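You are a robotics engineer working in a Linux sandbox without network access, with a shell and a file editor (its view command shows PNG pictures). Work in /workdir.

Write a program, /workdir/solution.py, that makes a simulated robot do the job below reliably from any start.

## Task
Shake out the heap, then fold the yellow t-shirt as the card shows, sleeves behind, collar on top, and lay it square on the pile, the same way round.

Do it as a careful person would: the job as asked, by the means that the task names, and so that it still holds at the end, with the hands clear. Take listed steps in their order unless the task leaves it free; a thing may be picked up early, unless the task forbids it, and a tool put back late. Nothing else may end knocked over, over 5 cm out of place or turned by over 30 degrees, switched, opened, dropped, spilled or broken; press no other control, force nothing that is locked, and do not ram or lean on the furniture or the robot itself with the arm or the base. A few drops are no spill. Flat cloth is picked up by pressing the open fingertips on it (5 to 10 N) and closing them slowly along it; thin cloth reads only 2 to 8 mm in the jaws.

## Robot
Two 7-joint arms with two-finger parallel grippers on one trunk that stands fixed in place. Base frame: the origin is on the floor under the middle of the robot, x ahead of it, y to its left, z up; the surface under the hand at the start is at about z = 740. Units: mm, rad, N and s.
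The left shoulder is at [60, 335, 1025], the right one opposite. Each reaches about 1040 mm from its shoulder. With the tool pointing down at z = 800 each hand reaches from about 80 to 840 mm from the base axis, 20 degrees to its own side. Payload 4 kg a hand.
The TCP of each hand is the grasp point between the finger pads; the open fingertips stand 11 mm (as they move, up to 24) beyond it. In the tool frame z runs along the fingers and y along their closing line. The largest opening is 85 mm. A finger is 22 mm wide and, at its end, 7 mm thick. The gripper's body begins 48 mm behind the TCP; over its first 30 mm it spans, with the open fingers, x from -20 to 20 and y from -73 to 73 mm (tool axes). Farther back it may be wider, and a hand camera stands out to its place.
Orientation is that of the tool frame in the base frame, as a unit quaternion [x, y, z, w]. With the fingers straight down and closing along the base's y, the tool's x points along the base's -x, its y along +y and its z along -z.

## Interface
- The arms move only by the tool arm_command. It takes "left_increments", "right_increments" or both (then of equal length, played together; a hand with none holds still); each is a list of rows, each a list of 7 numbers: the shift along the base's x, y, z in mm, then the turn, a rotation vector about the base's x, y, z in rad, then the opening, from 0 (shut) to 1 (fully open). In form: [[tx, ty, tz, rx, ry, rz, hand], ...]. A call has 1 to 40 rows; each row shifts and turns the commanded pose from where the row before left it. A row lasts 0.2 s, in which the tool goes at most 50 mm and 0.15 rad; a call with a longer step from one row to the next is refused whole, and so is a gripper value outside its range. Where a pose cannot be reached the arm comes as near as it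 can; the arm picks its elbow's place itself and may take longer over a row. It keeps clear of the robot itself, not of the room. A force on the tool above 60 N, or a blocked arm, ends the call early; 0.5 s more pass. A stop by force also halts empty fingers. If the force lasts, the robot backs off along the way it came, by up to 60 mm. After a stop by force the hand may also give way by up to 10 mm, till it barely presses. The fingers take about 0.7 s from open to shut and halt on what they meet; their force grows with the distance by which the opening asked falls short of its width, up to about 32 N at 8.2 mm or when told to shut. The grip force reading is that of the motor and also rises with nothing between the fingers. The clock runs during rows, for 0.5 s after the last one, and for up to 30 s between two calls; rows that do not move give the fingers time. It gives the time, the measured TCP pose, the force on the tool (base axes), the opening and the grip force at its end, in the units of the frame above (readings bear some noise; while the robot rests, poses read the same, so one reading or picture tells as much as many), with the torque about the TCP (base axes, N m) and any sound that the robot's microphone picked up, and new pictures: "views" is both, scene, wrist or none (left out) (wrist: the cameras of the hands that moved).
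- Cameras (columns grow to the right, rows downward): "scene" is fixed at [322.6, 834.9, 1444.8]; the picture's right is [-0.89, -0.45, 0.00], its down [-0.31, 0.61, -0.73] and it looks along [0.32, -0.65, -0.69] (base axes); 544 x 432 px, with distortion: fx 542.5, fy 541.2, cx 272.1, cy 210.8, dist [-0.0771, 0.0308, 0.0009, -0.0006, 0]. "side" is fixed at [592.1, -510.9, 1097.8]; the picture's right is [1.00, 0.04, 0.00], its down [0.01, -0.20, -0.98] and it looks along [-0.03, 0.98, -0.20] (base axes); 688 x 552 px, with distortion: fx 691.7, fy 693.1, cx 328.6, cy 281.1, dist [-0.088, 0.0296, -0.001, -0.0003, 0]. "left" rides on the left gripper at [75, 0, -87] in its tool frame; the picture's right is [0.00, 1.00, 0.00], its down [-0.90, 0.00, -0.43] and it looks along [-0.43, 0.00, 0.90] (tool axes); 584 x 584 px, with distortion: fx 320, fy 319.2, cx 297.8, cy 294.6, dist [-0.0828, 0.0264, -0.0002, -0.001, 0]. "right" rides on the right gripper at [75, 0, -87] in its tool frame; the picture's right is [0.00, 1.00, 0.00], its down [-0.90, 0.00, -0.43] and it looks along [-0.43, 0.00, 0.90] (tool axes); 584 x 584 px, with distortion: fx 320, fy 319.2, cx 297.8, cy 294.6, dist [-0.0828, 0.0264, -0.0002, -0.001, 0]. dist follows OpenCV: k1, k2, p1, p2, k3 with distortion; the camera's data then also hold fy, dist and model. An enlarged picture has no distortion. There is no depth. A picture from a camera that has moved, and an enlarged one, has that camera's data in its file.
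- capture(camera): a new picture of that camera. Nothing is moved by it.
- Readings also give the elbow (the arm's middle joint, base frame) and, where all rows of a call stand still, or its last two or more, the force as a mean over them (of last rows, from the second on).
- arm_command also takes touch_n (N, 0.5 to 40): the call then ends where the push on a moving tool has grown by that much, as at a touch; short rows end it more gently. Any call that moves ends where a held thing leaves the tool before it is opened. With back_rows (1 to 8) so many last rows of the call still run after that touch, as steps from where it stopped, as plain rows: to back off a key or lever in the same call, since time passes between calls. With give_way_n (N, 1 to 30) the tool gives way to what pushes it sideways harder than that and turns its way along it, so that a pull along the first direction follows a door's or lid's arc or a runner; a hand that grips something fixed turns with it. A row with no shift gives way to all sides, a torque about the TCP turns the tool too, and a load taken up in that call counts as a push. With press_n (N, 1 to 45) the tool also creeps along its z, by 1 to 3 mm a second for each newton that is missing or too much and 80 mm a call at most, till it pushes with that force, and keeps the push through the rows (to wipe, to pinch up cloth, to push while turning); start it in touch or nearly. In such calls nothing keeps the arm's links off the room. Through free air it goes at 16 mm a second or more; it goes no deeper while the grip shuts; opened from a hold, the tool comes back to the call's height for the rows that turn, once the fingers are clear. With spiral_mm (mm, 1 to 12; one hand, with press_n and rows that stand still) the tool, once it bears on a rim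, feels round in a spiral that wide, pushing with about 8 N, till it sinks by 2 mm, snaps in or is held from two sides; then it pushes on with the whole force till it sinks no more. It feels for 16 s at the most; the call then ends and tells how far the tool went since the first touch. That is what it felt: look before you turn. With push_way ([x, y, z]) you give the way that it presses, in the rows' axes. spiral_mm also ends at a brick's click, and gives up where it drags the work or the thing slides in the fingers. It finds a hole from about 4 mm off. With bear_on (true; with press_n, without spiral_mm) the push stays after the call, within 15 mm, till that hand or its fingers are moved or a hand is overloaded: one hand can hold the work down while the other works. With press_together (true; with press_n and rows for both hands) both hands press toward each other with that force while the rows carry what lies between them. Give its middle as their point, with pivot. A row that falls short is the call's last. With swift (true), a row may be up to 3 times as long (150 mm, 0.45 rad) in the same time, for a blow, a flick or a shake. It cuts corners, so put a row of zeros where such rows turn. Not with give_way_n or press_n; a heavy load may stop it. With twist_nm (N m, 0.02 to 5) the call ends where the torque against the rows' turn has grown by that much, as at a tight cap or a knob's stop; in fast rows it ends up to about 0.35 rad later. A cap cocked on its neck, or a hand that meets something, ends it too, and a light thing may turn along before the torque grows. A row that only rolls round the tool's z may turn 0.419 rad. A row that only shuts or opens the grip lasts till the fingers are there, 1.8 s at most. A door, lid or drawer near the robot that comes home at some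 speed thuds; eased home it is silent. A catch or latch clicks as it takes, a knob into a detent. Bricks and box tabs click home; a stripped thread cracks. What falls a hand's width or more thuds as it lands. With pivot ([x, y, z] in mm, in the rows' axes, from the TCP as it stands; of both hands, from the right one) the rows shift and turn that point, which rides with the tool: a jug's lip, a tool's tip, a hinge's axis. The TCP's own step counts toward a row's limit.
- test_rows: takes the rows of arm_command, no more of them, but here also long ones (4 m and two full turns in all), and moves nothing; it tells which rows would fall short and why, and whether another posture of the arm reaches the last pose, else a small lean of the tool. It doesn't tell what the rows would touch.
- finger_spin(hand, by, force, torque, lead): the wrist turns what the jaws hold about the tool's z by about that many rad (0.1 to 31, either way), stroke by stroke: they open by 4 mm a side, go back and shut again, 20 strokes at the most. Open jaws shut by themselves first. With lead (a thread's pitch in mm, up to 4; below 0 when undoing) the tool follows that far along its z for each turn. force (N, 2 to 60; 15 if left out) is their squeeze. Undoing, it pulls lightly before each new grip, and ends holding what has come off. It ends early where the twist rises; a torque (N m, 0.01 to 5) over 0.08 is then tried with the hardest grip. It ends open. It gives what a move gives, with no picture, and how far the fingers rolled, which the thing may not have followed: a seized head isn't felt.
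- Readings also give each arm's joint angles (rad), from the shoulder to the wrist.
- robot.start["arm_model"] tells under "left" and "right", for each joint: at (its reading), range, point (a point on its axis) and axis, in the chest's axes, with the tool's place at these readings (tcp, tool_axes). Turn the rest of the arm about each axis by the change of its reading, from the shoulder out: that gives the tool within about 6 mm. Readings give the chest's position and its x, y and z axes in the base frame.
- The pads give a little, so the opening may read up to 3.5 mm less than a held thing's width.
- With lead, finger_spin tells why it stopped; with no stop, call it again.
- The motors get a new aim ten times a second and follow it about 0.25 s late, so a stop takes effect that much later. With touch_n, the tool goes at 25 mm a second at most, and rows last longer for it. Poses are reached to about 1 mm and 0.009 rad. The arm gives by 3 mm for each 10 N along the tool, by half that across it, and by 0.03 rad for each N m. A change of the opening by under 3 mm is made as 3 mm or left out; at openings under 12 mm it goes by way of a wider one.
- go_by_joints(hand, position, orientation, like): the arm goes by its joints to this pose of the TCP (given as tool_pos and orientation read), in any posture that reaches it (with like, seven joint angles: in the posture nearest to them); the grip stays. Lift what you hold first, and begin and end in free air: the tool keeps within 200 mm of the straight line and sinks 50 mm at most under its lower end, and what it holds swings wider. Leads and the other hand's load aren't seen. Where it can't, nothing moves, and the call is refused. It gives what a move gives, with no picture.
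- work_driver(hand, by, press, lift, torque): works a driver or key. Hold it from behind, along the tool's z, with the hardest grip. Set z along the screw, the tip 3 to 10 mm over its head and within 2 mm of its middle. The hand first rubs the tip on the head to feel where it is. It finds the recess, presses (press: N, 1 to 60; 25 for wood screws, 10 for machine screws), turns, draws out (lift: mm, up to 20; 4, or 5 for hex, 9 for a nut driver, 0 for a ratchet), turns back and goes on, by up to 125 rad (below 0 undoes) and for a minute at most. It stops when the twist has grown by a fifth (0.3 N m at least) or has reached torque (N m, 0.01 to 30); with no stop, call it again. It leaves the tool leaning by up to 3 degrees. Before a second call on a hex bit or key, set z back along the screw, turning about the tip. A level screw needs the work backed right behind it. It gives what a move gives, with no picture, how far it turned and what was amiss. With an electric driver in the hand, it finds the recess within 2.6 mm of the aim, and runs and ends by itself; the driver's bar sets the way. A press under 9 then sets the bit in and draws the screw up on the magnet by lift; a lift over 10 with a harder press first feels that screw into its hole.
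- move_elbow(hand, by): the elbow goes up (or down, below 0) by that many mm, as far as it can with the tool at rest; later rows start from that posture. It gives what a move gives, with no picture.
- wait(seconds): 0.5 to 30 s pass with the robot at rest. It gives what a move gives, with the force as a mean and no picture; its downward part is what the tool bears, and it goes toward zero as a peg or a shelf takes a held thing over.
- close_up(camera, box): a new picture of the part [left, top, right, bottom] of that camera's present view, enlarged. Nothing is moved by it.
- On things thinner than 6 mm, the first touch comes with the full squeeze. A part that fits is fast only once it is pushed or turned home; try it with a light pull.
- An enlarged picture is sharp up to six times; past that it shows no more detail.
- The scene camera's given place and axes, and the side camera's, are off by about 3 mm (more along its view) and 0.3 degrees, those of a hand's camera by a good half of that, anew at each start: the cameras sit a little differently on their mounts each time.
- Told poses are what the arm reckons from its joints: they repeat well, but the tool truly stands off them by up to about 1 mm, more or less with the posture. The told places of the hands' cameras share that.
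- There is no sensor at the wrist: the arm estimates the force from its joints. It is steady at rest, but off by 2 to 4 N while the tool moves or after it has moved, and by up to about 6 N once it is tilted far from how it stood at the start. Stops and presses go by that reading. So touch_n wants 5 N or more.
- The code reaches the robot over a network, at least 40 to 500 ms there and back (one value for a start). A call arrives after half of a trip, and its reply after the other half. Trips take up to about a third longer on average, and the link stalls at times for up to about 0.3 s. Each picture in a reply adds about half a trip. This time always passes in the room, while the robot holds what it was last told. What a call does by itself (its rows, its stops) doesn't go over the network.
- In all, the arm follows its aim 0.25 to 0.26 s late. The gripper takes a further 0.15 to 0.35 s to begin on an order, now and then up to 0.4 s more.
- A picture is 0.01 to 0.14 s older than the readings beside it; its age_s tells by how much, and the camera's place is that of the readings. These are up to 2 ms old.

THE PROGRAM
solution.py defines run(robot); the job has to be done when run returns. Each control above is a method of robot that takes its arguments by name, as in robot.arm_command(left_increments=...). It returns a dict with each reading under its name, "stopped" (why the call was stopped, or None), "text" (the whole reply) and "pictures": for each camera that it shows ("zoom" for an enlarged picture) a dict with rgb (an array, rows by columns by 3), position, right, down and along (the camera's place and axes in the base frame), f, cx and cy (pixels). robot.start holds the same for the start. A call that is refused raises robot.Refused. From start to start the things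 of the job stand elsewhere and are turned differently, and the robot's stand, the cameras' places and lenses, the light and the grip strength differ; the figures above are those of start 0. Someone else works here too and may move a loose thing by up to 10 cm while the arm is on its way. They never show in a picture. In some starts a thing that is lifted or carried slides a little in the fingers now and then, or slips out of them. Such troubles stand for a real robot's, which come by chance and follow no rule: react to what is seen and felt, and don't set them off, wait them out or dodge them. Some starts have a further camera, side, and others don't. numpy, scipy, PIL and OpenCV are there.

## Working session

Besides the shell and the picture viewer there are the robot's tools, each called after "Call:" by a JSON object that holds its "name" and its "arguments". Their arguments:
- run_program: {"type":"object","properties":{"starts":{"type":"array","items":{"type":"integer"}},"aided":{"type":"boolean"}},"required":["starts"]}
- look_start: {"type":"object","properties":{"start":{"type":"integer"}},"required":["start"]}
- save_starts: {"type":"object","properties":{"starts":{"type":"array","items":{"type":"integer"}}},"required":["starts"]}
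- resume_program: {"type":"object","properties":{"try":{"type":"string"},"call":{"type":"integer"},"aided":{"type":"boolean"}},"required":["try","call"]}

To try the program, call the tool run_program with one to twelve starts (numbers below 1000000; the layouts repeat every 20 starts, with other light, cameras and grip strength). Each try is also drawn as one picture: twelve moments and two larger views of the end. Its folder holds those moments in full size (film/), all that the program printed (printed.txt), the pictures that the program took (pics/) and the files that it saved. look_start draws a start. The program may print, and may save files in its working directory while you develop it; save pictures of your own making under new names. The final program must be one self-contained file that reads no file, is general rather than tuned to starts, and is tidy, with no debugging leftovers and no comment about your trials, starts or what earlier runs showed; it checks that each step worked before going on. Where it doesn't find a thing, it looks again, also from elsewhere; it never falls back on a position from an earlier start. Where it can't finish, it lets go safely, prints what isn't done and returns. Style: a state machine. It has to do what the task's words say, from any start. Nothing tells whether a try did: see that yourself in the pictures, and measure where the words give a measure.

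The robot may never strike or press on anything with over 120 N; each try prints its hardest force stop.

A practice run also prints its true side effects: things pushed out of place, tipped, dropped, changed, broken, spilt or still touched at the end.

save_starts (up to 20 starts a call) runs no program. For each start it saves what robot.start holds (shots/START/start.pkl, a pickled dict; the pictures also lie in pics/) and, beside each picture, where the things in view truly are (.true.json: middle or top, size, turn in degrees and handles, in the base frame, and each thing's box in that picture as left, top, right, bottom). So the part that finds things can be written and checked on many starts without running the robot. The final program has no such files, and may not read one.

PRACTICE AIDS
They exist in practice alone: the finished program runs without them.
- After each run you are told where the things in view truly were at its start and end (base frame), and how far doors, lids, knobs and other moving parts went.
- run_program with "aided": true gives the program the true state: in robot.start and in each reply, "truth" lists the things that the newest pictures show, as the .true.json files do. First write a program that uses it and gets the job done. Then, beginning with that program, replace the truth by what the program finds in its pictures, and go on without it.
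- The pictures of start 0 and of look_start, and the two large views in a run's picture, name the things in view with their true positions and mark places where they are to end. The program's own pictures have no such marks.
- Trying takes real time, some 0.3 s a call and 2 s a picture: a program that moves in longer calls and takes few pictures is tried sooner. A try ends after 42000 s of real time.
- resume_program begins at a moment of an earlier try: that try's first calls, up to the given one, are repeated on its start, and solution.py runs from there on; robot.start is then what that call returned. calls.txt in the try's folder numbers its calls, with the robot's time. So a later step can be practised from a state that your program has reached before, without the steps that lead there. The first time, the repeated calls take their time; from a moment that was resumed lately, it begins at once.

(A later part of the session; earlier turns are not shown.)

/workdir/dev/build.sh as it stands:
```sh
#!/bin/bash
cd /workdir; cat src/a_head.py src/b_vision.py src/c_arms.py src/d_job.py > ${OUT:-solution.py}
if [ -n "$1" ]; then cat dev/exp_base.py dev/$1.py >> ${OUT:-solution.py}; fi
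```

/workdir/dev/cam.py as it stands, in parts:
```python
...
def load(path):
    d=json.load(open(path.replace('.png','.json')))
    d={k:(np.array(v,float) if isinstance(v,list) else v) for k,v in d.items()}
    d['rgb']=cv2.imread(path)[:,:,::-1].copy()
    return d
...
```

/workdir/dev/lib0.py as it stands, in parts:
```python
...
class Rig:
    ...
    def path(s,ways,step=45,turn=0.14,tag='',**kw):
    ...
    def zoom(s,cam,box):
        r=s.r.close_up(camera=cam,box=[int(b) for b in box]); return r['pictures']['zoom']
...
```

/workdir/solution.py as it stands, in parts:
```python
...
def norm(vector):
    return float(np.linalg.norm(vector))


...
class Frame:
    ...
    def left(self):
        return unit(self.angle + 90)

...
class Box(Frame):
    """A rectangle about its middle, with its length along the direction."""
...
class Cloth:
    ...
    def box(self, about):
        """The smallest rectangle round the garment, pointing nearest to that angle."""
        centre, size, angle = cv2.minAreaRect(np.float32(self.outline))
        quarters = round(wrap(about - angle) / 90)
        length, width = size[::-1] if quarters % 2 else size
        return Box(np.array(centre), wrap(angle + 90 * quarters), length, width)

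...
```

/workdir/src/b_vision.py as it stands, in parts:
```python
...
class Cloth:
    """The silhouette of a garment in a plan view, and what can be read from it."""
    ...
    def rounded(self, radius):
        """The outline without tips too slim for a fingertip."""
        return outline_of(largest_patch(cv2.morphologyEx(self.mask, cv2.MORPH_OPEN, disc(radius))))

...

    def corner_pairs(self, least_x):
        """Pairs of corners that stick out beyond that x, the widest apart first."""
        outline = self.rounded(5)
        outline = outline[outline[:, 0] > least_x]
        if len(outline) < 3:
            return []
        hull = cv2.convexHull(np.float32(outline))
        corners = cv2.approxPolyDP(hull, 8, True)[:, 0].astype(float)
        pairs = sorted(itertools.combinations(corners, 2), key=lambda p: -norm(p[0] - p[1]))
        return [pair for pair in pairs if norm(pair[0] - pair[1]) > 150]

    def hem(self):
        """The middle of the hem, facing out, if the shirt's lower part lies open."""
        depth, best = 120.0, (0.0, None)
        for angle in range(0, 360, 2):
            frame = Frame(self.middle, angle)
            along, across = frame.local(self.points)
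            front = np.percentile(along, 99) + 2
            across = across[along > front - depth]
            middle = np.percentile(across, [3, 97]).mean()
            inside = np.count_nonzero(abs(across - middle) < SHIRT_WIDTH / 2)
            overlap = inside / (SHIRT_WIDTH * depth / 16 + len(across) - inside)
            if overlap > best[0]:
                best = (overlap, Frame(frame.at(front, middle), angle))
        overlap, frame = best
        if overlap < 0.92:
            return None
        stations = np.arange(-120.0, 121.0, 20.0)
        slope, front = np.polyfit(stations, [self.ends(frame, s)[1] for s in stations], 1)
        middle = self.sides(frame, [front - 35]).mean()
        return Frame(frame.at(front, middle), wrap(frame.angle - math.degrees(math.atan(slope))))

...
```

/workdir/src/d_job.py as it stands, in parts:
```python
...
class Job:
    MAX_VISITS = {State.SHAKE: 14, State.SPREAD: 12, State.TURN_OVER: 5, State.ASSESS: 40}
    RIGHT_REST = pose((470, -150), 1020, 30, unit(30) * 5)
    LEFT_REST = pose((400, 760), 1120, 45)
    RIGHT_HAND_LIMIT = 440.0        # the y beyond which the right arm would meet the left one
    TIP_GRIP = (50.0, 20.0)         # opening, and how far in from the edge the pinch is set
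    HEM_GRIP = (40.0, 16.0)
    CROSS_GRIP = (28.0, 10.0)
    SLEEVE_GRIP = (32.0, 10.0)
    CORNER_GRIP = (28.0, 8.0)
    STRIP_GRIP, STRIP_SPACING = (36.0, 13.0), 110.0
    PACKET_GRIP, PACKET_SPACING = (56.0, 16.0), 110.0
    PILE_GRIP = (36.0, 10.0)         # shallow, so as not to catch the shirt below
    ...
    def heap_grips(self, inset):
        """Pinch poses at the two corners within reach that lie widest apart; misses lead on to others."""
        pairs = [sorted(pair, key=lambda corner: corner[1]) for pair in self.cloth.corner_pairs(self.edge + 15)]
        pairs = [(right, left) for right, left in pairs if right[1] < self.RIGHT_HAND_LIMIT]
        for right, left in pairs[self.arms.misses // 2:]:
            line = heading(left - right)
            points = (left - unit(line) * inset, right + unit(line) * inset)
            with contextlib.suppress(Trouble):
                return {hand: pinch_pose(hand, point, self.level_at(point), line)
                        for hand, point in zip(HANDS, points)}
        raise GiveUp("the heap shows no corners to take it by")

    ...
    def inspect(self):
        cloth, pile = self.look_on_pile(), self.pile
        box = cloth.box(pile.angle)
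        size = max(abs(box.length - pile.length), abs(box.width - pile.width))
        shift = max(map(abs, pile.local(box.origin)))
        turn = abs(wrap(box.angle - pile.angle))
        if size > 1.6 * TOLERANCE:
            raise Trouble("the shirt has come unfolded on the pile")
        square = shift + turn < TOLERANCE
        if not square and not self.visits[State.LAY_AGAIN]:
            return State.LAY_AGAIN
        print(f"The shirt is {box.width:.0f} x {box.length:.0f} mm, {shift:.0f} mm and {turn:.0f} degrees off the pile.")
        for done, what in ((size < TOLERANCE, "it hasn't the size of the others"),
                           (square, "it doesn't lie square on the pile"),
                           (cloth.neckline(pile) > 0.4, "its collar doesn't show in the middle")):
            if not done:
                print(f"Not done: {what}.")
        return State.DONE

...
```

View /workdir/out/a.png

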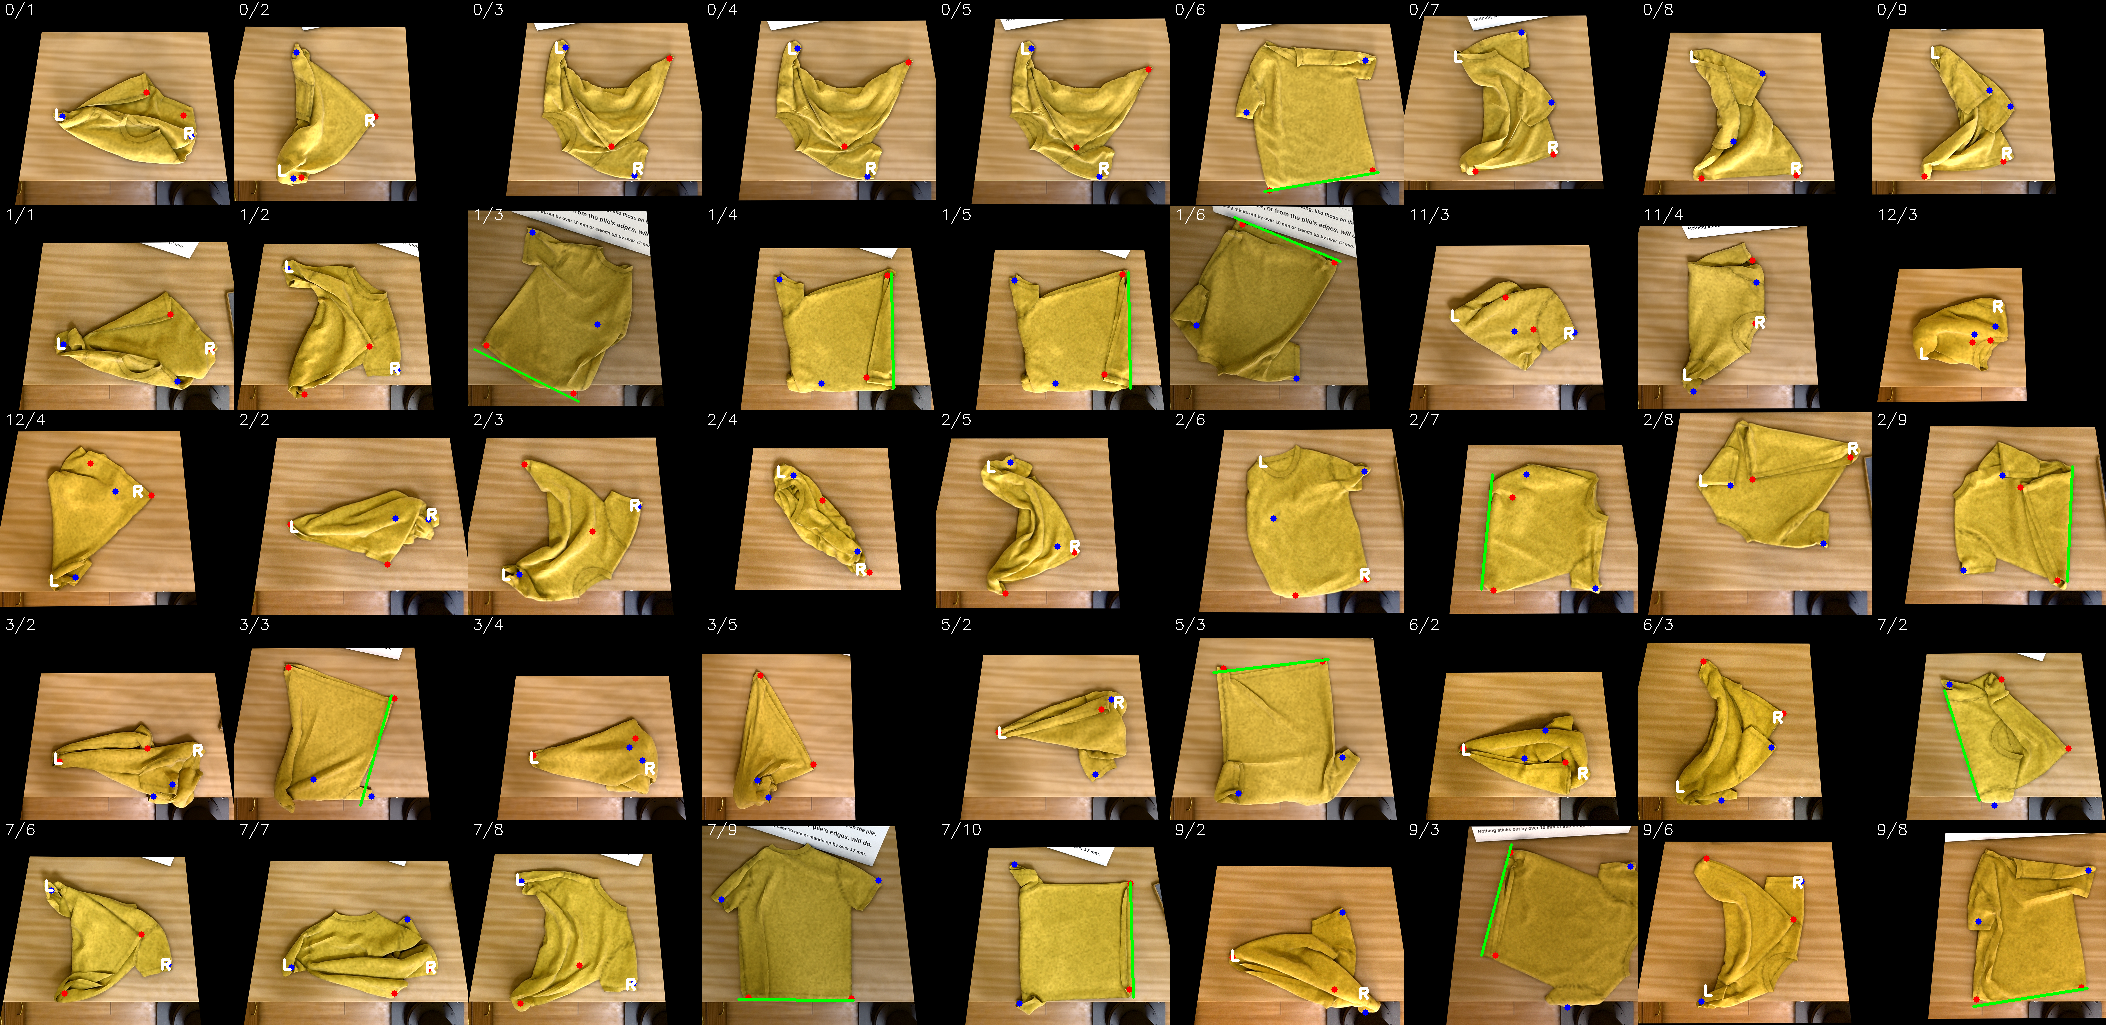

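```bash
cd /workdir; python3 - <<'EOF'
p='src/b_vision.py'; s=open(p).read()
old=s[s.index("    def corner_pairs(self, least_x):"):s.index("    def hem(self):")]
new='''    def corners(self, least_x):
        """The corners that stick out beyond that x, from the robot's right to its left."""
        outline = self.rounded(5)
        outline = outline[outline[:, 0] > least_x]
        if len(outline) < 3:
            return []
        hull = cv2.convexHull(np.float32(outline))
        return sorted(cv2.approxPolyDP(hull, 8, True)[:, 0].astype(float), key=lambda corner: corner[1])

'''
s=s.replace(old,new); open(p,'w').write(s)
p='src/d_job.py'; s=open(p).read()
old=s[s.index('        pairs = [sorted(pair, key'):s.index("        for right, left in pairs[self")]
new='''        pairs = itertools.combinations(self.cloth.corners(self.edge + 15), 2)
        pairs = [(right, left) for right, left in pairs if norm(left - right) > 150]
        pairs.sort(key=lambda p: 3 * max(p[0][1] - self.RIGHT_HAND_LIMIT, 0) - norm(p[1] - p[0]))
'''
s=s.replace(old,new).replace("RIGHT_HAND_LIMIT = 440.0        # the y beyond which the right arm would meet the left one","RIGHT_HAND_LIMIT = 400.0        # the y beyond which the right arm gets in the left one's way")
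open(p,'w').write(s)
EOF
cat > dev/t_same.py <<'EOF'
# do the heaps get the same grips as with the code of run 016?
from t_hem import *
src=''.join(open(f'/workdir/src_017/{n}.py').read() for n in('a_head','b_vision','c_arms','d_job'))
O=types.ModuleType('old_'); sys.modules['old_']=O; exec(compile(src,'old','exec'),O.__dict__)
worst=0
for o in D:
    if o['n']==0 or o['name']=='017:3/5':
        r=[]
        for M in (S,O):
            j=M.Job.__new__(M.Job); j.cloth=M.Cloth(o['c'].mask,None); j.edge=o['edge']; j.arms=types.SimpleNamespace(misses=0); j.pile=M.Box(np.array([560.,-10]),0,220,180); j.pile_top=800
            g=j.heap_grips(20); r.append(np.r_[g['left'],g['right']])
        if o['n']: print(o['name'],r[0].round())
        else: worst=max(worst,abs(r[0]-r[1]).max())
print('heaps: worst difference',worst)
EOF
cd dev; python3 t_same.py; cd ..; dev/build.sh; python3 dev/fake2.py 0 2 3 7 10 13 16 19 2>&1 | grep -v -E "gap|j2|sing" | cut -c1-170 | tail -30; python3 -m pyflakes solution.py 2>&1 | head; awk 'length>120' solution.py | wc -l
```

```text
017:3/5 [677. 585. 740.  30.   0.   0. 441. 451. 740.  30.  33.  19.]
heaps: worst difference 0
   go_by_joints left
   go_by_joints left
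   go_by_joints left
   go_by_joints left
   go_by_joints left
   go_by_joints left
   go_by_joints left
   go_by_joints left
   go_by_joints left
   go_by_joints left
The shirt is 179 x 218 mm, 10 mm and 1 degrees off the pile.
   time 143 calls 57 pile (array([613.,  -4.]), 10.0)
== 3
The shirt is 179 x 218 mm, 10 mm and 1 degrees off the pile.
   time 142 calls 57 pile (array([615.,  -6.]), -17.0)
== 7
The shirt is 179 x 218 mm, 10 mm and 1 degrees off the pile.
   time 144 calls 57 pile (array([606.,  -1.]), 24.0)
== 10
The shirt is 179 x 219 mm, 10 mm and 1 degrees off the pile.
   time 146 calls 57 pile (array([632.,  -5.]), 14.0)
== 13
The shirt is 179 x 219 mm, 10 mm and 1 degrees off the pile.
   time 147 calls 57 pile (array([526.,  -3.]), 15.0)
== 16
The shirt is 179 x 218 mm, 10 mm and 1 degrees off the pile.
   time 144 calls 57 pile (array([594.,  -1.]), -8.0)
== 19
The shirt is 178 x 217 mm, 9 mm and 0 degrees off the pile.
   time 143 calls 57 pile (array([552.,  -5.]), -7.0)
python3.13: No module named pyflakes
1
```

```bash
cd /workdir; awk 'length>120 {print FILENAME": "FNR": "$0}' src/*.py; python3 - <<'EOF'
p='/workdir/src/d_job.py'; s=open(p).read()
s=s.replace('''        print(f"The shirt is {box.width:.0f} x {box.length:.0f} mm, {shift:.0f} mm and {turn:.0f} degrees off the pile.")
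''','''        print(f"The shirt is {box.width:.0f} x {box.length:.0f} mm, "
              f"{shift:.0f} mm and {turn:.0f} degrees off the pile.")
''')
open(p,'w').write(s)
EOF
dev/build.sh; awk 'length>120' solution.py | wc -l; python3 -c "import solution; print('ok')"; grep -c "development layer" solution.py; cp -r src src_018
```

```text
src/d_job.py: 585:         print(f"The shirt is {box.width:.0f} x {box.length:.0f} mm, {shift:.0f} mm and {turn:.0f} degrees off the pile.")
0
ok
0
```

Call:
{"name": "run_program", "arguments": {"starts": [132,133,134,135,136,137,138,139,140,141,144,148]}}

```text
start 132: the program ran to its end; ended at 217 s after 94 calls; force stops 0; side effects: none; picture: runs/018_start132/film.png
truly, at the start (base frame, mm): small yellow t-shirt middle [569.0, 439.0, 772.0], its own corners (two of the hem, then the upper outer ends) [[490.0, 434.0, 741.0], [562.0, 443.0, 741.0], [618.0, 341.0, 741.0], [514.0, 516.0, 741.0]], the middle of its top edge [653.0, 417.0, 745.0], 20% lying open; small folded blue t-shirt middle [507.0, -3.0, 785.0], turned -85.0 degrees; small folded cream t-shirt middle [509.0, -8.0, 764.0], turned -88.0 degrees; shirt pile board middle [506.0, -8.0, 747.0], turned -86.0 degrees
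truly, at the end (base frame, mm): small yellow t-shirt middle [496.0, -10.0, 811.0], its own corners (two of the hem, then the upper outer ends) [[590.0, 30.0, 803.0], [596.0, -37.0, 807.0], [531.0, 8.0, 807.0], [512.0, -37.0, 811.0]], the middle of its top edge [606.0, -12.0, 797.0], 26% lying open; small folded blue t-shirt middle [507.0, -3.0, 785.0], turned -85.0 degrees; t-shirt folding card middle [916.0, 350.0, 873.0], turned -87.0 degrees; small folded cream t-shirt middle [509.0, -8.0, 764.0], turned -88.0 degrees; shirt pile board middle [506.0, -8.0, 747.0], turned -86.0 degrees
The shirt is 182 x 221 mm, 8 mm and 1 degrees off the pile.

start 133: the program ran to its end; ended at 205 s after 94 calls; force stops 0; side effects: none; picture: runs/018_start133/film.png
truly, at the start (base frame, mm): small yellow t-shirt middle [563.0, 421.0, 772.0], its own corners (two of the hem, then the upper outer ends) [[642.0, 425.0, 741.0], [570.0, 416.0, 741.0], [514.0, 519.0, 741.0], [618.0, 344.0, 741.0]], the middle of its top edge [479.0, 443.0, 745.0], 20% lying open; small folded blue t-shirt middle [526.0, -3.0, 785.0], turned -75.0 degrees; small folded cream t-shirt middle [528.0, -5.0, 764.0], turned -77.0 degrees; shirt pile board middle [526.0, -8.0, 747.0], turned -76.0 degrees
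truly, at the end (base frame, mm): small yellow t-shirt middle [517.0, 1.0, 810.0], its own corners (two of the hem, then the upper outer ends) [[585.0, 58.0, 799.0], [616.0, -79.0, 808.0], [549.0, 50.0, 822.0], [569.0, 13.0, 816.0]], the middle of its top edge [635.0, 50.0, 789.0], 31% lying open; t-shirt folding card middle [876.0, 457.0, 873.0], turned -77.0 degrees; small folded blue t-shirt middle [526.0, -3.0, 785.0], turned -75.0 degrees; small folded cream t-shirt middle [528.0, -5.0, 764.0], turned -77.0 degrees; shirt pile board middle [526.0, -8.0, 747.0], turned -76.0 degrees
The shirt is 206 x 240 mm, 10 mm and 3 degrees off the pile.

start 134: the program ran to its end; ended at 210 s after 94 calls; force stops 0; side effects: none; picture: runs/018_start134/film.png
truly, at the start (base frame, mm): small yellow t-shirt middle [569.0, 439.0, 772.0], its own corners (two of the hem, then the upper outer ends) [[490.0, 434.0, 741.0], [562.0, 443.0, 741.0], [618.0, 341.0, 741.0], [514.0, 516.0, 741.0]], the middle of its top edge [653.0, 417.0, 745.0], 20% lying open; small folded blue t-shirt middle [575.0, -8.0, 785.0], turned -110.0 degrees; small folded cream t-shirt middle [569.0, -12.0, 764.0], turned -113.0 degrees; shirt pile board middle [572.0, -12.0, 747.0], turned -112.0 degrees
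truly, at the end (base frame, mm): small yellow t-shirt middle [562.0, -4.0, 808.0], its own corners (two of the hem, then the upper outer ends) [[651.0, -21.0, 805.0], [638.0, -110.0, 803.0], [606.0, 39.0, 816.0], [560.0, -44.0, 808.0]], the middle of its top edge [673.0, -30.0, 797.0], 27% lying open; t-shirt folding card middle [885.0, 447.0, 873.0], turned -90.0 degrees; small folded blue t-shirt middle [575.0, -8.0, 785.0], turned -110.0 degrees; small folded cream t-shirt middle [569.0, -12.0, 764.0], turned -113.0 degrees; shirt pile board middle [572.0, -12.0, 747.0], turned -112.0 degrees
The shirt is 196 x 230 mm, 6 mm and 3 degrees off the pile.

start 135: the program ran to its end; ended at 227 s after 101 calls; force stops 0; side effects: none; picture: runs/018_start135/film.png
truly, at the start (base frame, mm): small yellow t-shirt middle [569.0, 439.0, 772.0], its own corners (two of the hem, then the upper outer ends) [[490.0, 435.0, 741.0], [562.0, 444.0, 741.0], [618.0, 341.0, 741.0], [514.0, 516.0, 741.0]], the middle of its top edge [653.0, 417.0, 745.0], 20% lying open; small folded blue t-shirt middle [593.0, -19.0, 785.0], turned -75.0 degrees; small folded cream t-shirt middle [595.0, -21.0, 764.0], turned -78.0 degrees; shirt pile board middle [593.0, -24.0, 747.0], turned -76.0 degrees
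truly, at the end (base frame, mm): small yellow t-shirt middle [583.0, -24.0, 810.0], its own corners (two of the hem, then the upper outer ends) [[653.0, 45.0, 812.0], [689.0, -40.0, 801.0], [611.0, 18.0, 816.0], [626.0, -60.0, 811.0]], the middle of its top edge [692.0, 10.0, 797.0], 26% lying open; t-shirt folding card middle [883.0, 473.0, 873.0], turned -91.0 degrees; small folded blue t-shirt middle [593.0, -19.0, 785.0], turned -75.0 degrees; small folded cream t-shirt middle [595.0, -21.0, 764.0], turned -78.0 degrees; shirt pile board middle [593.0, -24.0, 747.0], turned -76.0 degrees
Missed in 'fold a side in at the hem': the left hand caught too little cloth.
The shirt is 183 x 225 mm, 2 mm and 4 degrees off the pile.

start 136: the program ran to its end; ended at 206 s after 101 calls; force stops 0; side effects: none; picture: runs/018_start136/film.png
truly, at the start (base frame, mm): small yellow t-shirt middle [563.0, 421.0, 772.0], its own corners (two of the hem, then the upper outer ends) [[642.0, 425.0, 741.0], [570.0, 416.0, 741.0], [514.0, 519.0, 741.0], [618.0, 344.0, 741.0]], the middle of its top edge [479.0, 443.0, 745.0], 20% lying open; small folded blue t-shirt middle [594.0, -1.0, 785.0], turned -98.0 degrees; small folded cream t-shirt middle [592.0, -15.0, 764.0], turned -101.0 degrees; shirt pile board middle [593.0, -6.0, 747.0], turned -99.0 degrees
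truly, at the end (base frame, mm): small yellow t-shirt middle [579.0, -4.0, 811.0], its own corners (two of the hem, then the upper outer ends) [[688.0, 45.0, 801.0], [661.0, -90.0, 797.0], [595.0, 40.0, 821.0], [619.0, -20.0, 812.0]], the middle of its top edge [690.0, -37.0, 797.0], 28% lying open; small folded blue t-shirt middle [594.0, -1.0, 785.0], turned -98.0 degrees; t-shirt folding card middle [911.0, 303.0, 873.0], turned -89.0 degrees; small folded cream t-shirt middle [592.0, -15.0, 764.0], turned -101.0 degrees; shirt pile board middle [593.0, -6.0, 747.0], turned -99.0 degrees
Missed in 'fold a side in with its sleeve': the left hand caught too little cloth.
The shirt is 202 x 226 mm, 3 mm and 1 degrees off the pile.

start 137: the program ran to its end; ended at 198 s after 94 calls; force stops 0; side effects: none; picture: runs/018_start137/film.png
truly, at the start (base frame, mm): small yellow t-shirt middle [563.0, 421.0, 772.0], its own corners (two of the hem, then the upper outer ends) [[642.0, 425.0, 741.0], [570.0, 416.0, 741.0], [514.0, 519.0, 741.0], [618.0, 344.0, 741.0]], the middle of its top edge [479.0, 443.0, 745.0], 20% lying open; small folded blue t-shirt middle [609.0, -15.0, 785.0], turned -88.0 degrees; small folded cream t-shirt middle [609.0, -23.0, 764.0], turned -90.0 degrees; shirt pile board middle [608.0, -20.0, 747.0], turned -89.0 degrees
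truly, at the end (base frame, mm): small yellow t-shirt middle [596.0, -14.0, 811.0], its own corners (two of the hem, then the upper outer ends) [[690.0, 12.0, 809.0], [686.0, -61.0, 807.0], [612.0, 25.0, 818.0], [628.0, -13.0, 816.0]], the middle of its top edge [709.0, -17.0, 797.0], 25% lying open; t-shirt folding card middle [893.0, 362.0, 873.0], turned -80.0 degrees; small folded blue t-shirt middle [609.0, -15.0, 785.0], turned -88.0 degrees; small folded cream t-shirt middle [609.0, -23.0, 764.0], turned -90.0 degrees; shirt pile board middle [608.0, -20.0, 747.0], turned -89.0 degrees
The shirt is 177 x 228 mm, 1 mm and 2 degrees off the pile.

start 138: the program ran to its end; ended at 208 s after 94 calls; force stops 0; side effects: none; picture: runs/018_start138/film.png
truly, at the start (base frame, mm): small yellow t-shirt middle [563.0, 421.0, 772.0], its own corners (two of the hem, then the upper outer ends) [[642.0, 425.0, 741.0], [570.0, 416.0, 741.0], [514.0, 519.0, 741.0], [618.0, 344.0, 741.0]], the middle of its top edge [479.0, 443.0, 745.0], 20% lying open; small folded blue t-shirt middle [607.0, -14.0, 785.0], turned -83.0 degrees; small folded cream t-shirt middle [610.0, -18.0, 764.0], turned -85.0 degrees; shirt pile board middle [607.0, -19.0, 747.0], turned -84.0 degrees
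truly, at the end (base frame, mm): small yellow t-shirt middle [597.0, -17.0, 812.0], its own corners (two of the hem, then the upper outer ends) [[672.0, 14.0, 805.0], [693.0, -76.0, 797.0], [609.0, 26.0, 823.0], [642.0, -13.0, 826.0]], the middle of its top edge [714.0, -8.0, 797.0], 28% lying open; t-shirt folding card middle [895.0, 357.0, 873.0], turned -76.0 degrees; small folded blue t-shirt middle [607.0, -14.0, 785.0], turned -83.0 degrees; small folded cream t-shirt middle [610.0, -18.0, 764.0], turned -85.0 degrees; shirt pile board middle [607.0, -19.0, 747.0], turned -84.0 degrees
The shirt is 188 x 229 mm, 4 mm and 0 degrees off the pile.

start 139: the program ran to its end; ended at 187 s after 80 calls; force stops 0; side effects: child tee on the floor; picture: runs/018_start139/film.png
truly, at the start (base frame, mm): small yellow t-shirt middle [563.0, 421.0, 772.0], its own corners (two of the hem, then the upper outer ends) [[642.0, 425.0, 741.0], [570.0, 416.0, 741.0], [514.0, 519.0, 741.0], [618.0, 344.0, 741.0]], the middle of its top edge [479.0, 443.0, 745.0], 20% lying open; small folded blue t-shirt middle [552.0, -5.0, 785.0], turned -97.0 degrees; small folded cream t-shirt middle [550.0, -20.0, 764.0], turned -99.0 degrees; shirt pile board middle [550.0, -10.0, 747.0], turned -98.0 degrees; t-shirt folding card middle [859.0, 400.0, 873.0], turned -73.0 degrees
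truly, at the end (base frame, mm): small yellow t-shirt middle [394.0, 376.0, 19.0], its own corners (two of the hem, then the upper outer ends) [[497.0, 407.0, 3.0], [471.0, 247.0, 2.0], [411.0, 329.0, 12.0], [401.0, 366.0, 18.0]], the middle of its top edge [481.0, 389.0, 24.0], 23% lying open; small folded blue t-shirt middle [552.0, -5.0, 785.0], turned -97.0 degrees; small folded cream t-shirt middle [550.0, -20.0, 764.0], turned -99.0 degrees; shirt pile board middle [550.0, -10.0, 747.0], turned -98.0 degrees
Not done: fold the hem up to the collar, and what follows it: the shirt isn't to be seen on the table.

start 140: the program ran to its end; ended at 195 s after 94 calls; force stops 0; side effects: none; picture: runs/018_start140/film.png
truly, at the start (base frame, mm): small yellow t-shirt middle [569.0, 439.0, 772.0], its own corners (two of the hem, then the upper outer ends) [[490.0, 434.0, 741.0], [562.0, 443.0, 741.0], [618.0, 341.0, 741.0], [514.0, 516.0, 741.0]], the middle of its top edge [653.0, 417.0, 745.0], 20% lying open; small folded blue t-shirt middle [511.0, -29.0, 785.0], turned -92.0 degrees; small folded cream t-shirt middle [509.0, -40.0, 764.0], turned -95.0 degrees; shirt pile board middle [509.0, -34.0, 747.0], turned -93.0 degrees
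truly, at the end (base frame, mm): small yellow t-shirt middle [489.0, -30.0, 809.0], its own corners (two of the hem, then the upper outer ends) [[594.0, -3.0, 802.0], [592.0, -88.0, 805.0], [512.0, 17.0, 808.0], [495.0, -65.0, 808.0]], the middle of its top edge [594.0, -29.0, 801.0], 26% lying open; t-shirt folding card middle [899.0, 372.0, 873.0], turned -79.0 degrees; small folded blue t-shirt middle [511.0, -29.0, 785.0], turned -92.0 degrees; small folded cream t-shirt middle [509.0, -40.0, 764.0], turned -95.0 degrees; shirt pile board middle [509.0, -34.0, 747.0], turned -93.0 degrees
The shirt is 187 x 214 mm, 10 mm and 2 degrees off the pile.

start 141: the program ran to its end; ended at 212 s after 94 calls; force stops 0; side effects: none; picture: runs/018_start141/film.png
truly, at the start (base frame, mm): small yellow t-shirt middle [563.0, 421.0, 772.0], its own corners (two of the hem, then the upper outer ends) [[642.0, 425.0, 741.0], [570.0, 416.0, 741.0], [514.0, 519.0, 741.0], [618.0, 344.0, 741.0]], the middle of its top edge [479.0, 443.0, 745.0], 20% lying open; small folded blue t-shirt middle [505.0, -7.0, 785.0], turned -79.0 degrees; small folded cream t-shirt middle [507.0, -9.0, 764.0], turned -82.0 degrees; shirt pile board middle [505.0, -12.0, 747.0], turned -80.0 degrees
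truly, at the end (base frame, mm): small yellow t-shirt middle [486.0, -17.0, 812.0], its own corners (two of the hem, then the upper outer ends) [[586.0, 31.0, 797.0], [594.0, -63.0, 802.0], [501.0, 17.0, 821.0], [514.0, -64.0, 816.0]], the middle of its top edge [595.0, -6.0, 805.0], 25% lying open; t-shirt folding card middle [853.0, 397.0, 873.0], turned -108.0 degrees; small folded blue t-shirt middle [505.0, -7.0, 785.0], turned -79.0 degrees; small folded cream t-shirt middle [507.0, -9.0, 764.0], turned -82.0 degrees; shirt pile board middle [505.0, -12.0, 747.0], turned -80.0 degrees
The shirt is 182 x 219 mm, 8 mm and 5 degrees off the pile.

start 144: the program ran to its end; ended at 216 s after 94 calls; force stops 0; side effects: none; picture: runs/018_start144/film.png
truly, at the start (base frame, mm): small yellow t-shirt middle [569.0, 439.0, 772.0], its own corners (two of the hem, then the upper outer ends) [[490.0, 434.0, 741.0], [562.0, 443.0, 741.0], [618.0, 341.0, 741.0], [514.0, 516.0, 741.0]], the middle of its top edge [653.0, 417.0, 745.0], 20% lying open; small folded blue t-shirt middle [536.0, -6.0, 785.0], turned -97.0 degrees; small folded cream t-shirt middle [533.0, -21.0, 764.0], turned -100.0 degrees; shirt pile board middle [534.0, -11.0, 747.0], turned -99.0 degrees
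truly, at the end (base frame, mm): small yellow t-shirt middle [515.0, -5.0, 811.0], its own corners (two of the hem, then the upper outer ends) [[613.0, 13.0, 805.0], [610.0, -75.0, 808.0], [568.0, -51.0, 819.0], [541.0, -42.0, 812.0]], the middle of its top edge [621.0, -17.0, 804.0], 26% lying open; t-shirt folding card middle [863.0, 342.0, 873.0], turned -81.0 degrees; small folded blue t-shirt middle [536.0, -6.0, 785.0], turned -97.0 degrees; small folded cream t-shirt middle [533.0, -21.0, 764.0], turned -100.0 degrees; shirt pile board middle [534.0, -11.0, 747.0], turned -99.0 degrees
The shirt is 189 x 216 mm, 9 mm and 3 degrees off the pile.

start 148: the program ran to its end; ended at 211 s after 94 calls; force stops 0; side effects: none; picture: runs/018_start148/film.png
truly, at the start (base frame, mm): small yellow t-shirt middle [569.0, 439.0, 772.0], its own corners (two of the hem, then the upper outer ends) [[490.0, 434.0, 741.0], [562.0, 443.0, 741.0], [618.0, 341.0, 741.0], [514.0, 516.0, 741.0]], the middle of its top edge [653.0, 417.0, 745.0], 20% lying open; small folded blue t-shirt middle [575.0, -2.0, 785.0], turned -99.0 degrees; small folded cream t-shirt middle [572.0, -15.0, 764.0], turned -102.0 degrees; shirt pile board middle [573.0, -7.0, 747.0], turned -100.0 degrees
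truly, at the end (base frame, mm): small yellow t-shirt middle [563.0, 7.0, 809.0], its own corners (two of the hem, then the upper outer ends) [[670.0, 34.0, 809.0], [646.0, -83.0, 803.0], [596.0, 35.0, 808.0], [595.0, -46.0, 807.0]], the middle of its top edge [673.0, -6.0, 803.0], 27% lying open; t-shirt folding card middle [910.0, 382.0, 873.0], turned -100.0 degrees; small folded blue t-shirt middle [575.0, -2.0, 785.0], turned -99.0 degrees; small folded cream t-shirt middle [572.0, -15.0, 764.0], turned -102.0 degrees; shirt pile board middle [573.0, -7.0, 747.0], turned -100.0 degrees
The shirt is 204 x 223 mm, 5 mm and 1 degrees off the pile.
```

View /workdir/runs/018_start139/film.png

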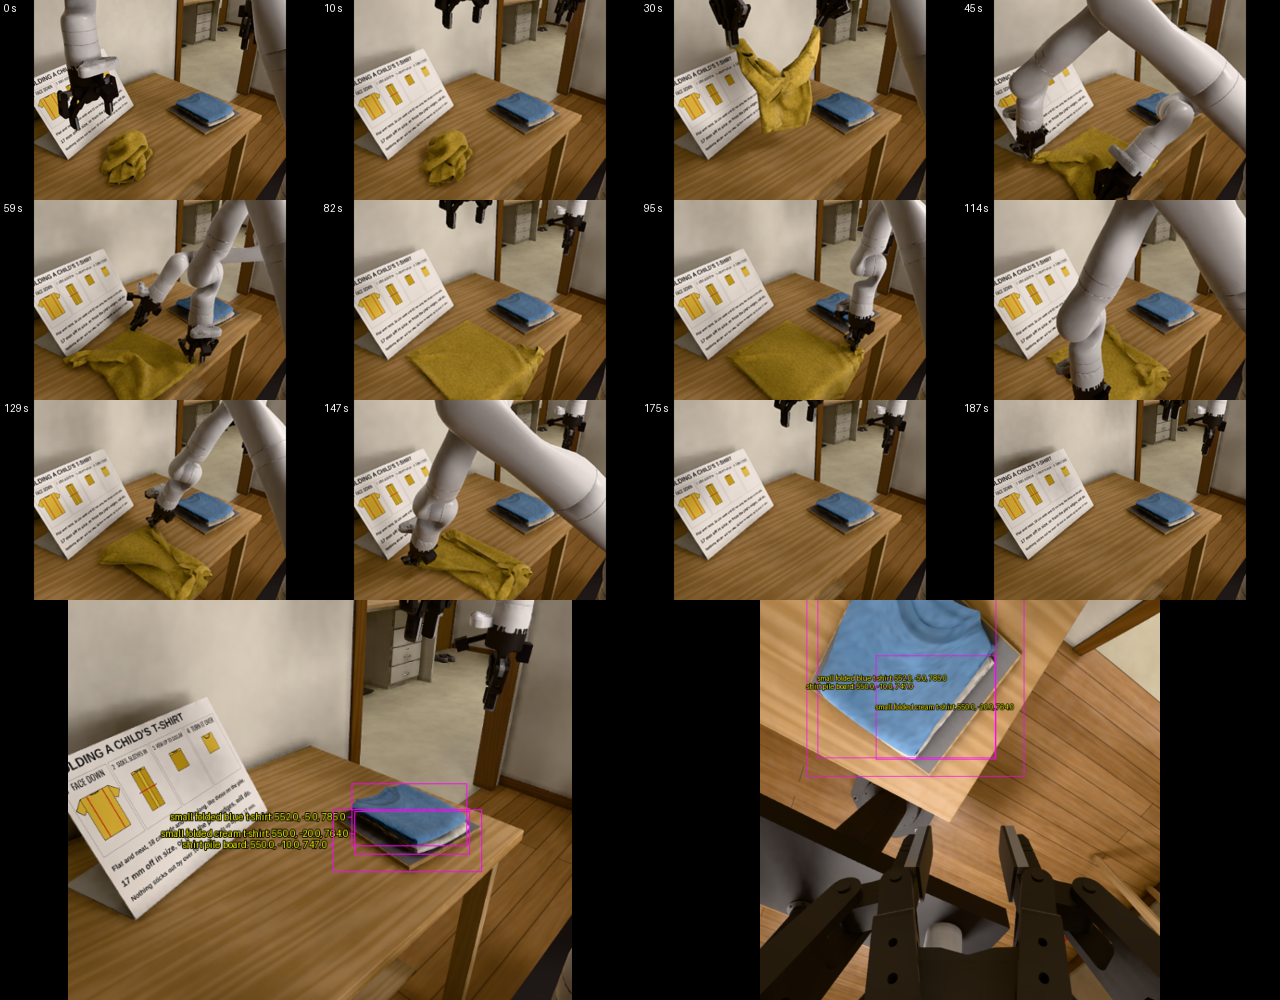

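```bash
cd /workdir; ls runs/018_start139 runs/018_start139/film; ls runs/018_start139/pics | grep png | tr '\n' ' '; cat runs/018_start139/pics/$(ls runs/018_start139/pics | grep zoom.json | tail -1); echo; tail -22 runs/018_start139/calls.txt | cut -c1-200; cat dev/w.py; cat dev/ov.py
```

```text
runs/018_start139:
calls.txt
film
film.png
pics
printed.txt
solution.py

runs/018_start139/film:
00_0s.png
01_10s.png
02_30s.png
03_45s.png
04_59s.png
05_82s.png
06_95s.png
07_114s.png
08_129s.png
09_147s.png
10_175s.png
11_187s.png
000_left.png 000_right.png 000_scene.png 000_side.png 003_left.png 005_right.png 007_right.png 008_zoom.png 011_right.png 012_zoom.png 015_left.png 016_left.png 017_zoom.png 033_left.png 034_left.png 035_zoom.png 047_left.png 048_left.png 049_zoom.png 058_left.png 059_left.png 060_zoom.png 069_left.png 070_left.png 071_zoom.png 079_left.png 080_left.png 081_zoom.png 089_left.png 090_left.png 091_zoom.png 099_left.png 101_left.png 103_left.png {"position": [549.7, 389.9, 1315.1], "right": [0.0005, -1.0, -0.0058], "down": [-0.952, -0.0023, 0.3059], "along": [-0.3059, 0.0053, -0.952], "f": 685.7, "cx": 237.0, "cy": 486.4, "age_s": 0.024}
59 138.2 s capture
60 139.7 s capture
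61 140.0 s close_up
62 144.3 s arm_command
63 147.2 s arm_command
64 149.7 s arm_command
65 153.1 s arm_command
66 156.0 s arm_command
67 156.2 s capture
68 157.0 s capture
69 157.3 s close_up
70 161.8 s arm_command
71 164.8 s arm_command
72 168.4 s arm_command
73 170.9 s arm_command
74 175.2 s arm_command
75 175.4 s capture
76 178.8 s arm_command
77 179.1 s capture
78 183.5 s arm_command
79 183.7 s capture
80 186.9 s arm_command
# python3 dev/w.py RUN ks pattern:index:z[,pattern:index:z..] out cols halfx halfy scale  -> views centred on the yellow cloth
import sys,glob,pickle; sys.path.insert(0,'/workdir/dev'); import ov,numpy as np,cv2
a=sys.argv; run,ks,pats,out,cols=a[1:6]; hx,hy,s=int(a[6]),int(a[7]),float(a[8]); ims=[]
for k in ks.split(','):
    for pt in pats.split(','):
        p,i,z=pt.split(':'); fs=sorted(glob.glob(f'/workdir/runs/{run}_start{k}/*{p}.pkl')); i=int(i); z=float(z)
        if not -len(fs)<=i<len(fs): ims.append(np.zeros((10,10,3),np.uint8)); continue
        P=pickle.load(open(fs[i],'rb')); im=ov.ortho(P,250,900,-250,750,.25,z).astype(float); r,g,b=np.moveaxis(im,-1,0)
        m=((g-b)/np.maximum(r-b,10)>.68)&((r-b)/np.maximum(r,20)>.4)&(r>40); m=cv2.morphologyEx(m.astype(np.uint8),cv2.MORPH_OPEN,np.ones((3,3)))
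        q=np.argwhere(m); c=(q.min(0)+q.max(0))/2 if len(q) else np.array([80,90]); cx,cy=int(900-c[0]*4),int(750-c[1]*4)
        ims.append(ov.view(fs[i],(cx-hx,cx+hx,cy-hy,cy+hy),s,z))
ov.grid(ims,int(cols),out)
import sys,pickle,numpy as np,cv2,os
def proj(p,X):
    d=X-np.array(p['position']); z=d@np.array(p['along']); u=d@np.array(p['right'])/z; v=d@np.array(p['down'])/z
    k=p.get('dist')
    if k is not None and any(k):
        r=u*u+v*v; s=1+k[0]*r+k[1]*r*r; u,v=u*s+2*k[2]*u*v+k[3]*(r+2*u*u),v*s+k[2]*(r+2*v*v)+2*k[3]*u*v
    return np.stack([p['f']*u+p['cx'],p.get('fy',p['f'])*v+p['cy']],-1)
def ortho(p,x0,x1,y0,y1,s=1.0,z=742):
    xs=x1-np.arange(int((x1-x0)*s))/s; ys=y1-np.arange(int((y1-y0)*s))/s
    X=np.stack([*np.meshgrid(xs,ys,indexing='ij'),np.full((len(xs),len(ys)),z)],-1); m=proj(p,X).astype(np.float32)
    return cv2.remap(np.asarray(p['rgb']).astype(np.uint8),m[...,0],m[...,1],cv2.INTER_CUBIC)
def view(f,box=(300,820,80,640),s=.9,z=742,grid=50,gain=True,marks=True):
    p=pickle.load(open(f,'rb')); x0,x1,y0,y1=box; im=ortho(p,*box,s,z)[...,::-1].copy()
    if gain: im=np.clip(im*(215/np.percentile(im[...,1:],98)),0,255).astype(np.uint8)
    px=lambda x,y:(int(round((y1-y)*s)),int(round((x1-x)*s)))
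    for x in range(-(-x0//grid)*grid,x1,grid):
        cv2.putText(im,str(x),(0,px(x,0)[1]+4),0,.33,(255,255,255),1)
        for y in range(-(-y0//grid)*grid,y1,grid): cv2.drawMarker(im,px(x,y),(255,255,255),cv2.MARKER_CROSS,4)
    for y in range(-(-y0//grid)*grid,y1,grid): cv2.putText(im,str(y),(px(0,y)[0]-10,im.shape[0]-3),0,.33,(255,255,255),1)
    t=[t for t in p.get('truth') or [] if 'yellow' in t['name']]
    lab=f.split('/')[-2].split('start')[1]+' '+os.path.basename(f)[:-4].replace('_zoom','')
    if t and marks:
        t=t[0]; lab+=f" top{t['top_z']:.0f}"
        for c in t['own_corners']+[t['neck']]: cv2.circle(im,px(*c[:2]),2,(0,0,255),-1)
    cv2.putText(im,lab,(30,14),0,.5,(0,0,0),3);cv2.putText(im,lab,(30,14),0,.5,(255,255,255),1)
    return im
def grid(ims,cols,out):
    h=max(i.shape[0] for i in ims);w=max(i.shape[1] for i in ims); ims=[np.pad(i,((0,h-i.shape[0]),(0,w-i.shape[1]),(0,0))) for i in ims]
    while len(ims)%cols: ims.append(np.zeros_like(ims[0]))
    cv2.imwrite(out,np.vstack([np.hstack(ims[i:i+cols]) for i in range(0,len(ims),cols)]))
if __name__=='__main__':
    a=sys.argv; run,ks,names,out,cols=a[1:6]; box=tuple(map(int,a[6].split(','))) if len(a)>6 else (300,820,80,640); s=float(a[7]) if len(a)>7 else .9; z=float(a[8]) if len(a)>8 else 742
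    fs=[f'/workdir/runs/{run}_start{k}/{n}.pkl' for k in ks.split(',') for n in names.split(',')]
    grid([view(f,box,s,z) for f in fs if os.path.exists(f)],int(cols),out)
```

```bash
cd /workdir; cat > dev/conv.py <<'EOF'
# python3 dev/conv.py RUN: zooms of a plain run -> pkl files (NN_L / NN_R by camera) for the analysis tools
import sys,glob,json,pickle,os,cv2,numpy as np
for d in sorted(glob.glob(f'/workdir/runs/{sys.argv[1]}_start*')):
    fs=sorted(glob.glob(d+'/pics/*.png')); prev=None; n=0
    for f in fs:
        cam=f[:-4].split('_')[-1]
        if cam=='zoom':
            p=json.load(open(f[:-4]+'.json')); p['rgb']=cv2.imread(f)[...,::-1].copy(); n+=1
            pickle.dump(p,open(f'{d}/{n:02d}_{prev}zoom.pkl','wb'))
        prev=cam
    print(os.path.basename(d),n,end='; ')
EOF
python3 dev/conv.py 018; python3 dev/w.py 018 139,133,136,148 "leftzoom:2:742,leftzoom:-4:746,leftzoom:-3:746,leftzoom:-2:746,leftzoom:-1:754" out/a.png 5 250 250 0.72
```

```text
018_start132 13; 018_start133 13; 018_start134 13; 018_start135 14; 018_start136 14; 018_start137 13; 018_start138 13; 018_start139 9; 018_start140 13; 018_start141 13; 018_start144 13; 018_start148 13; 
```

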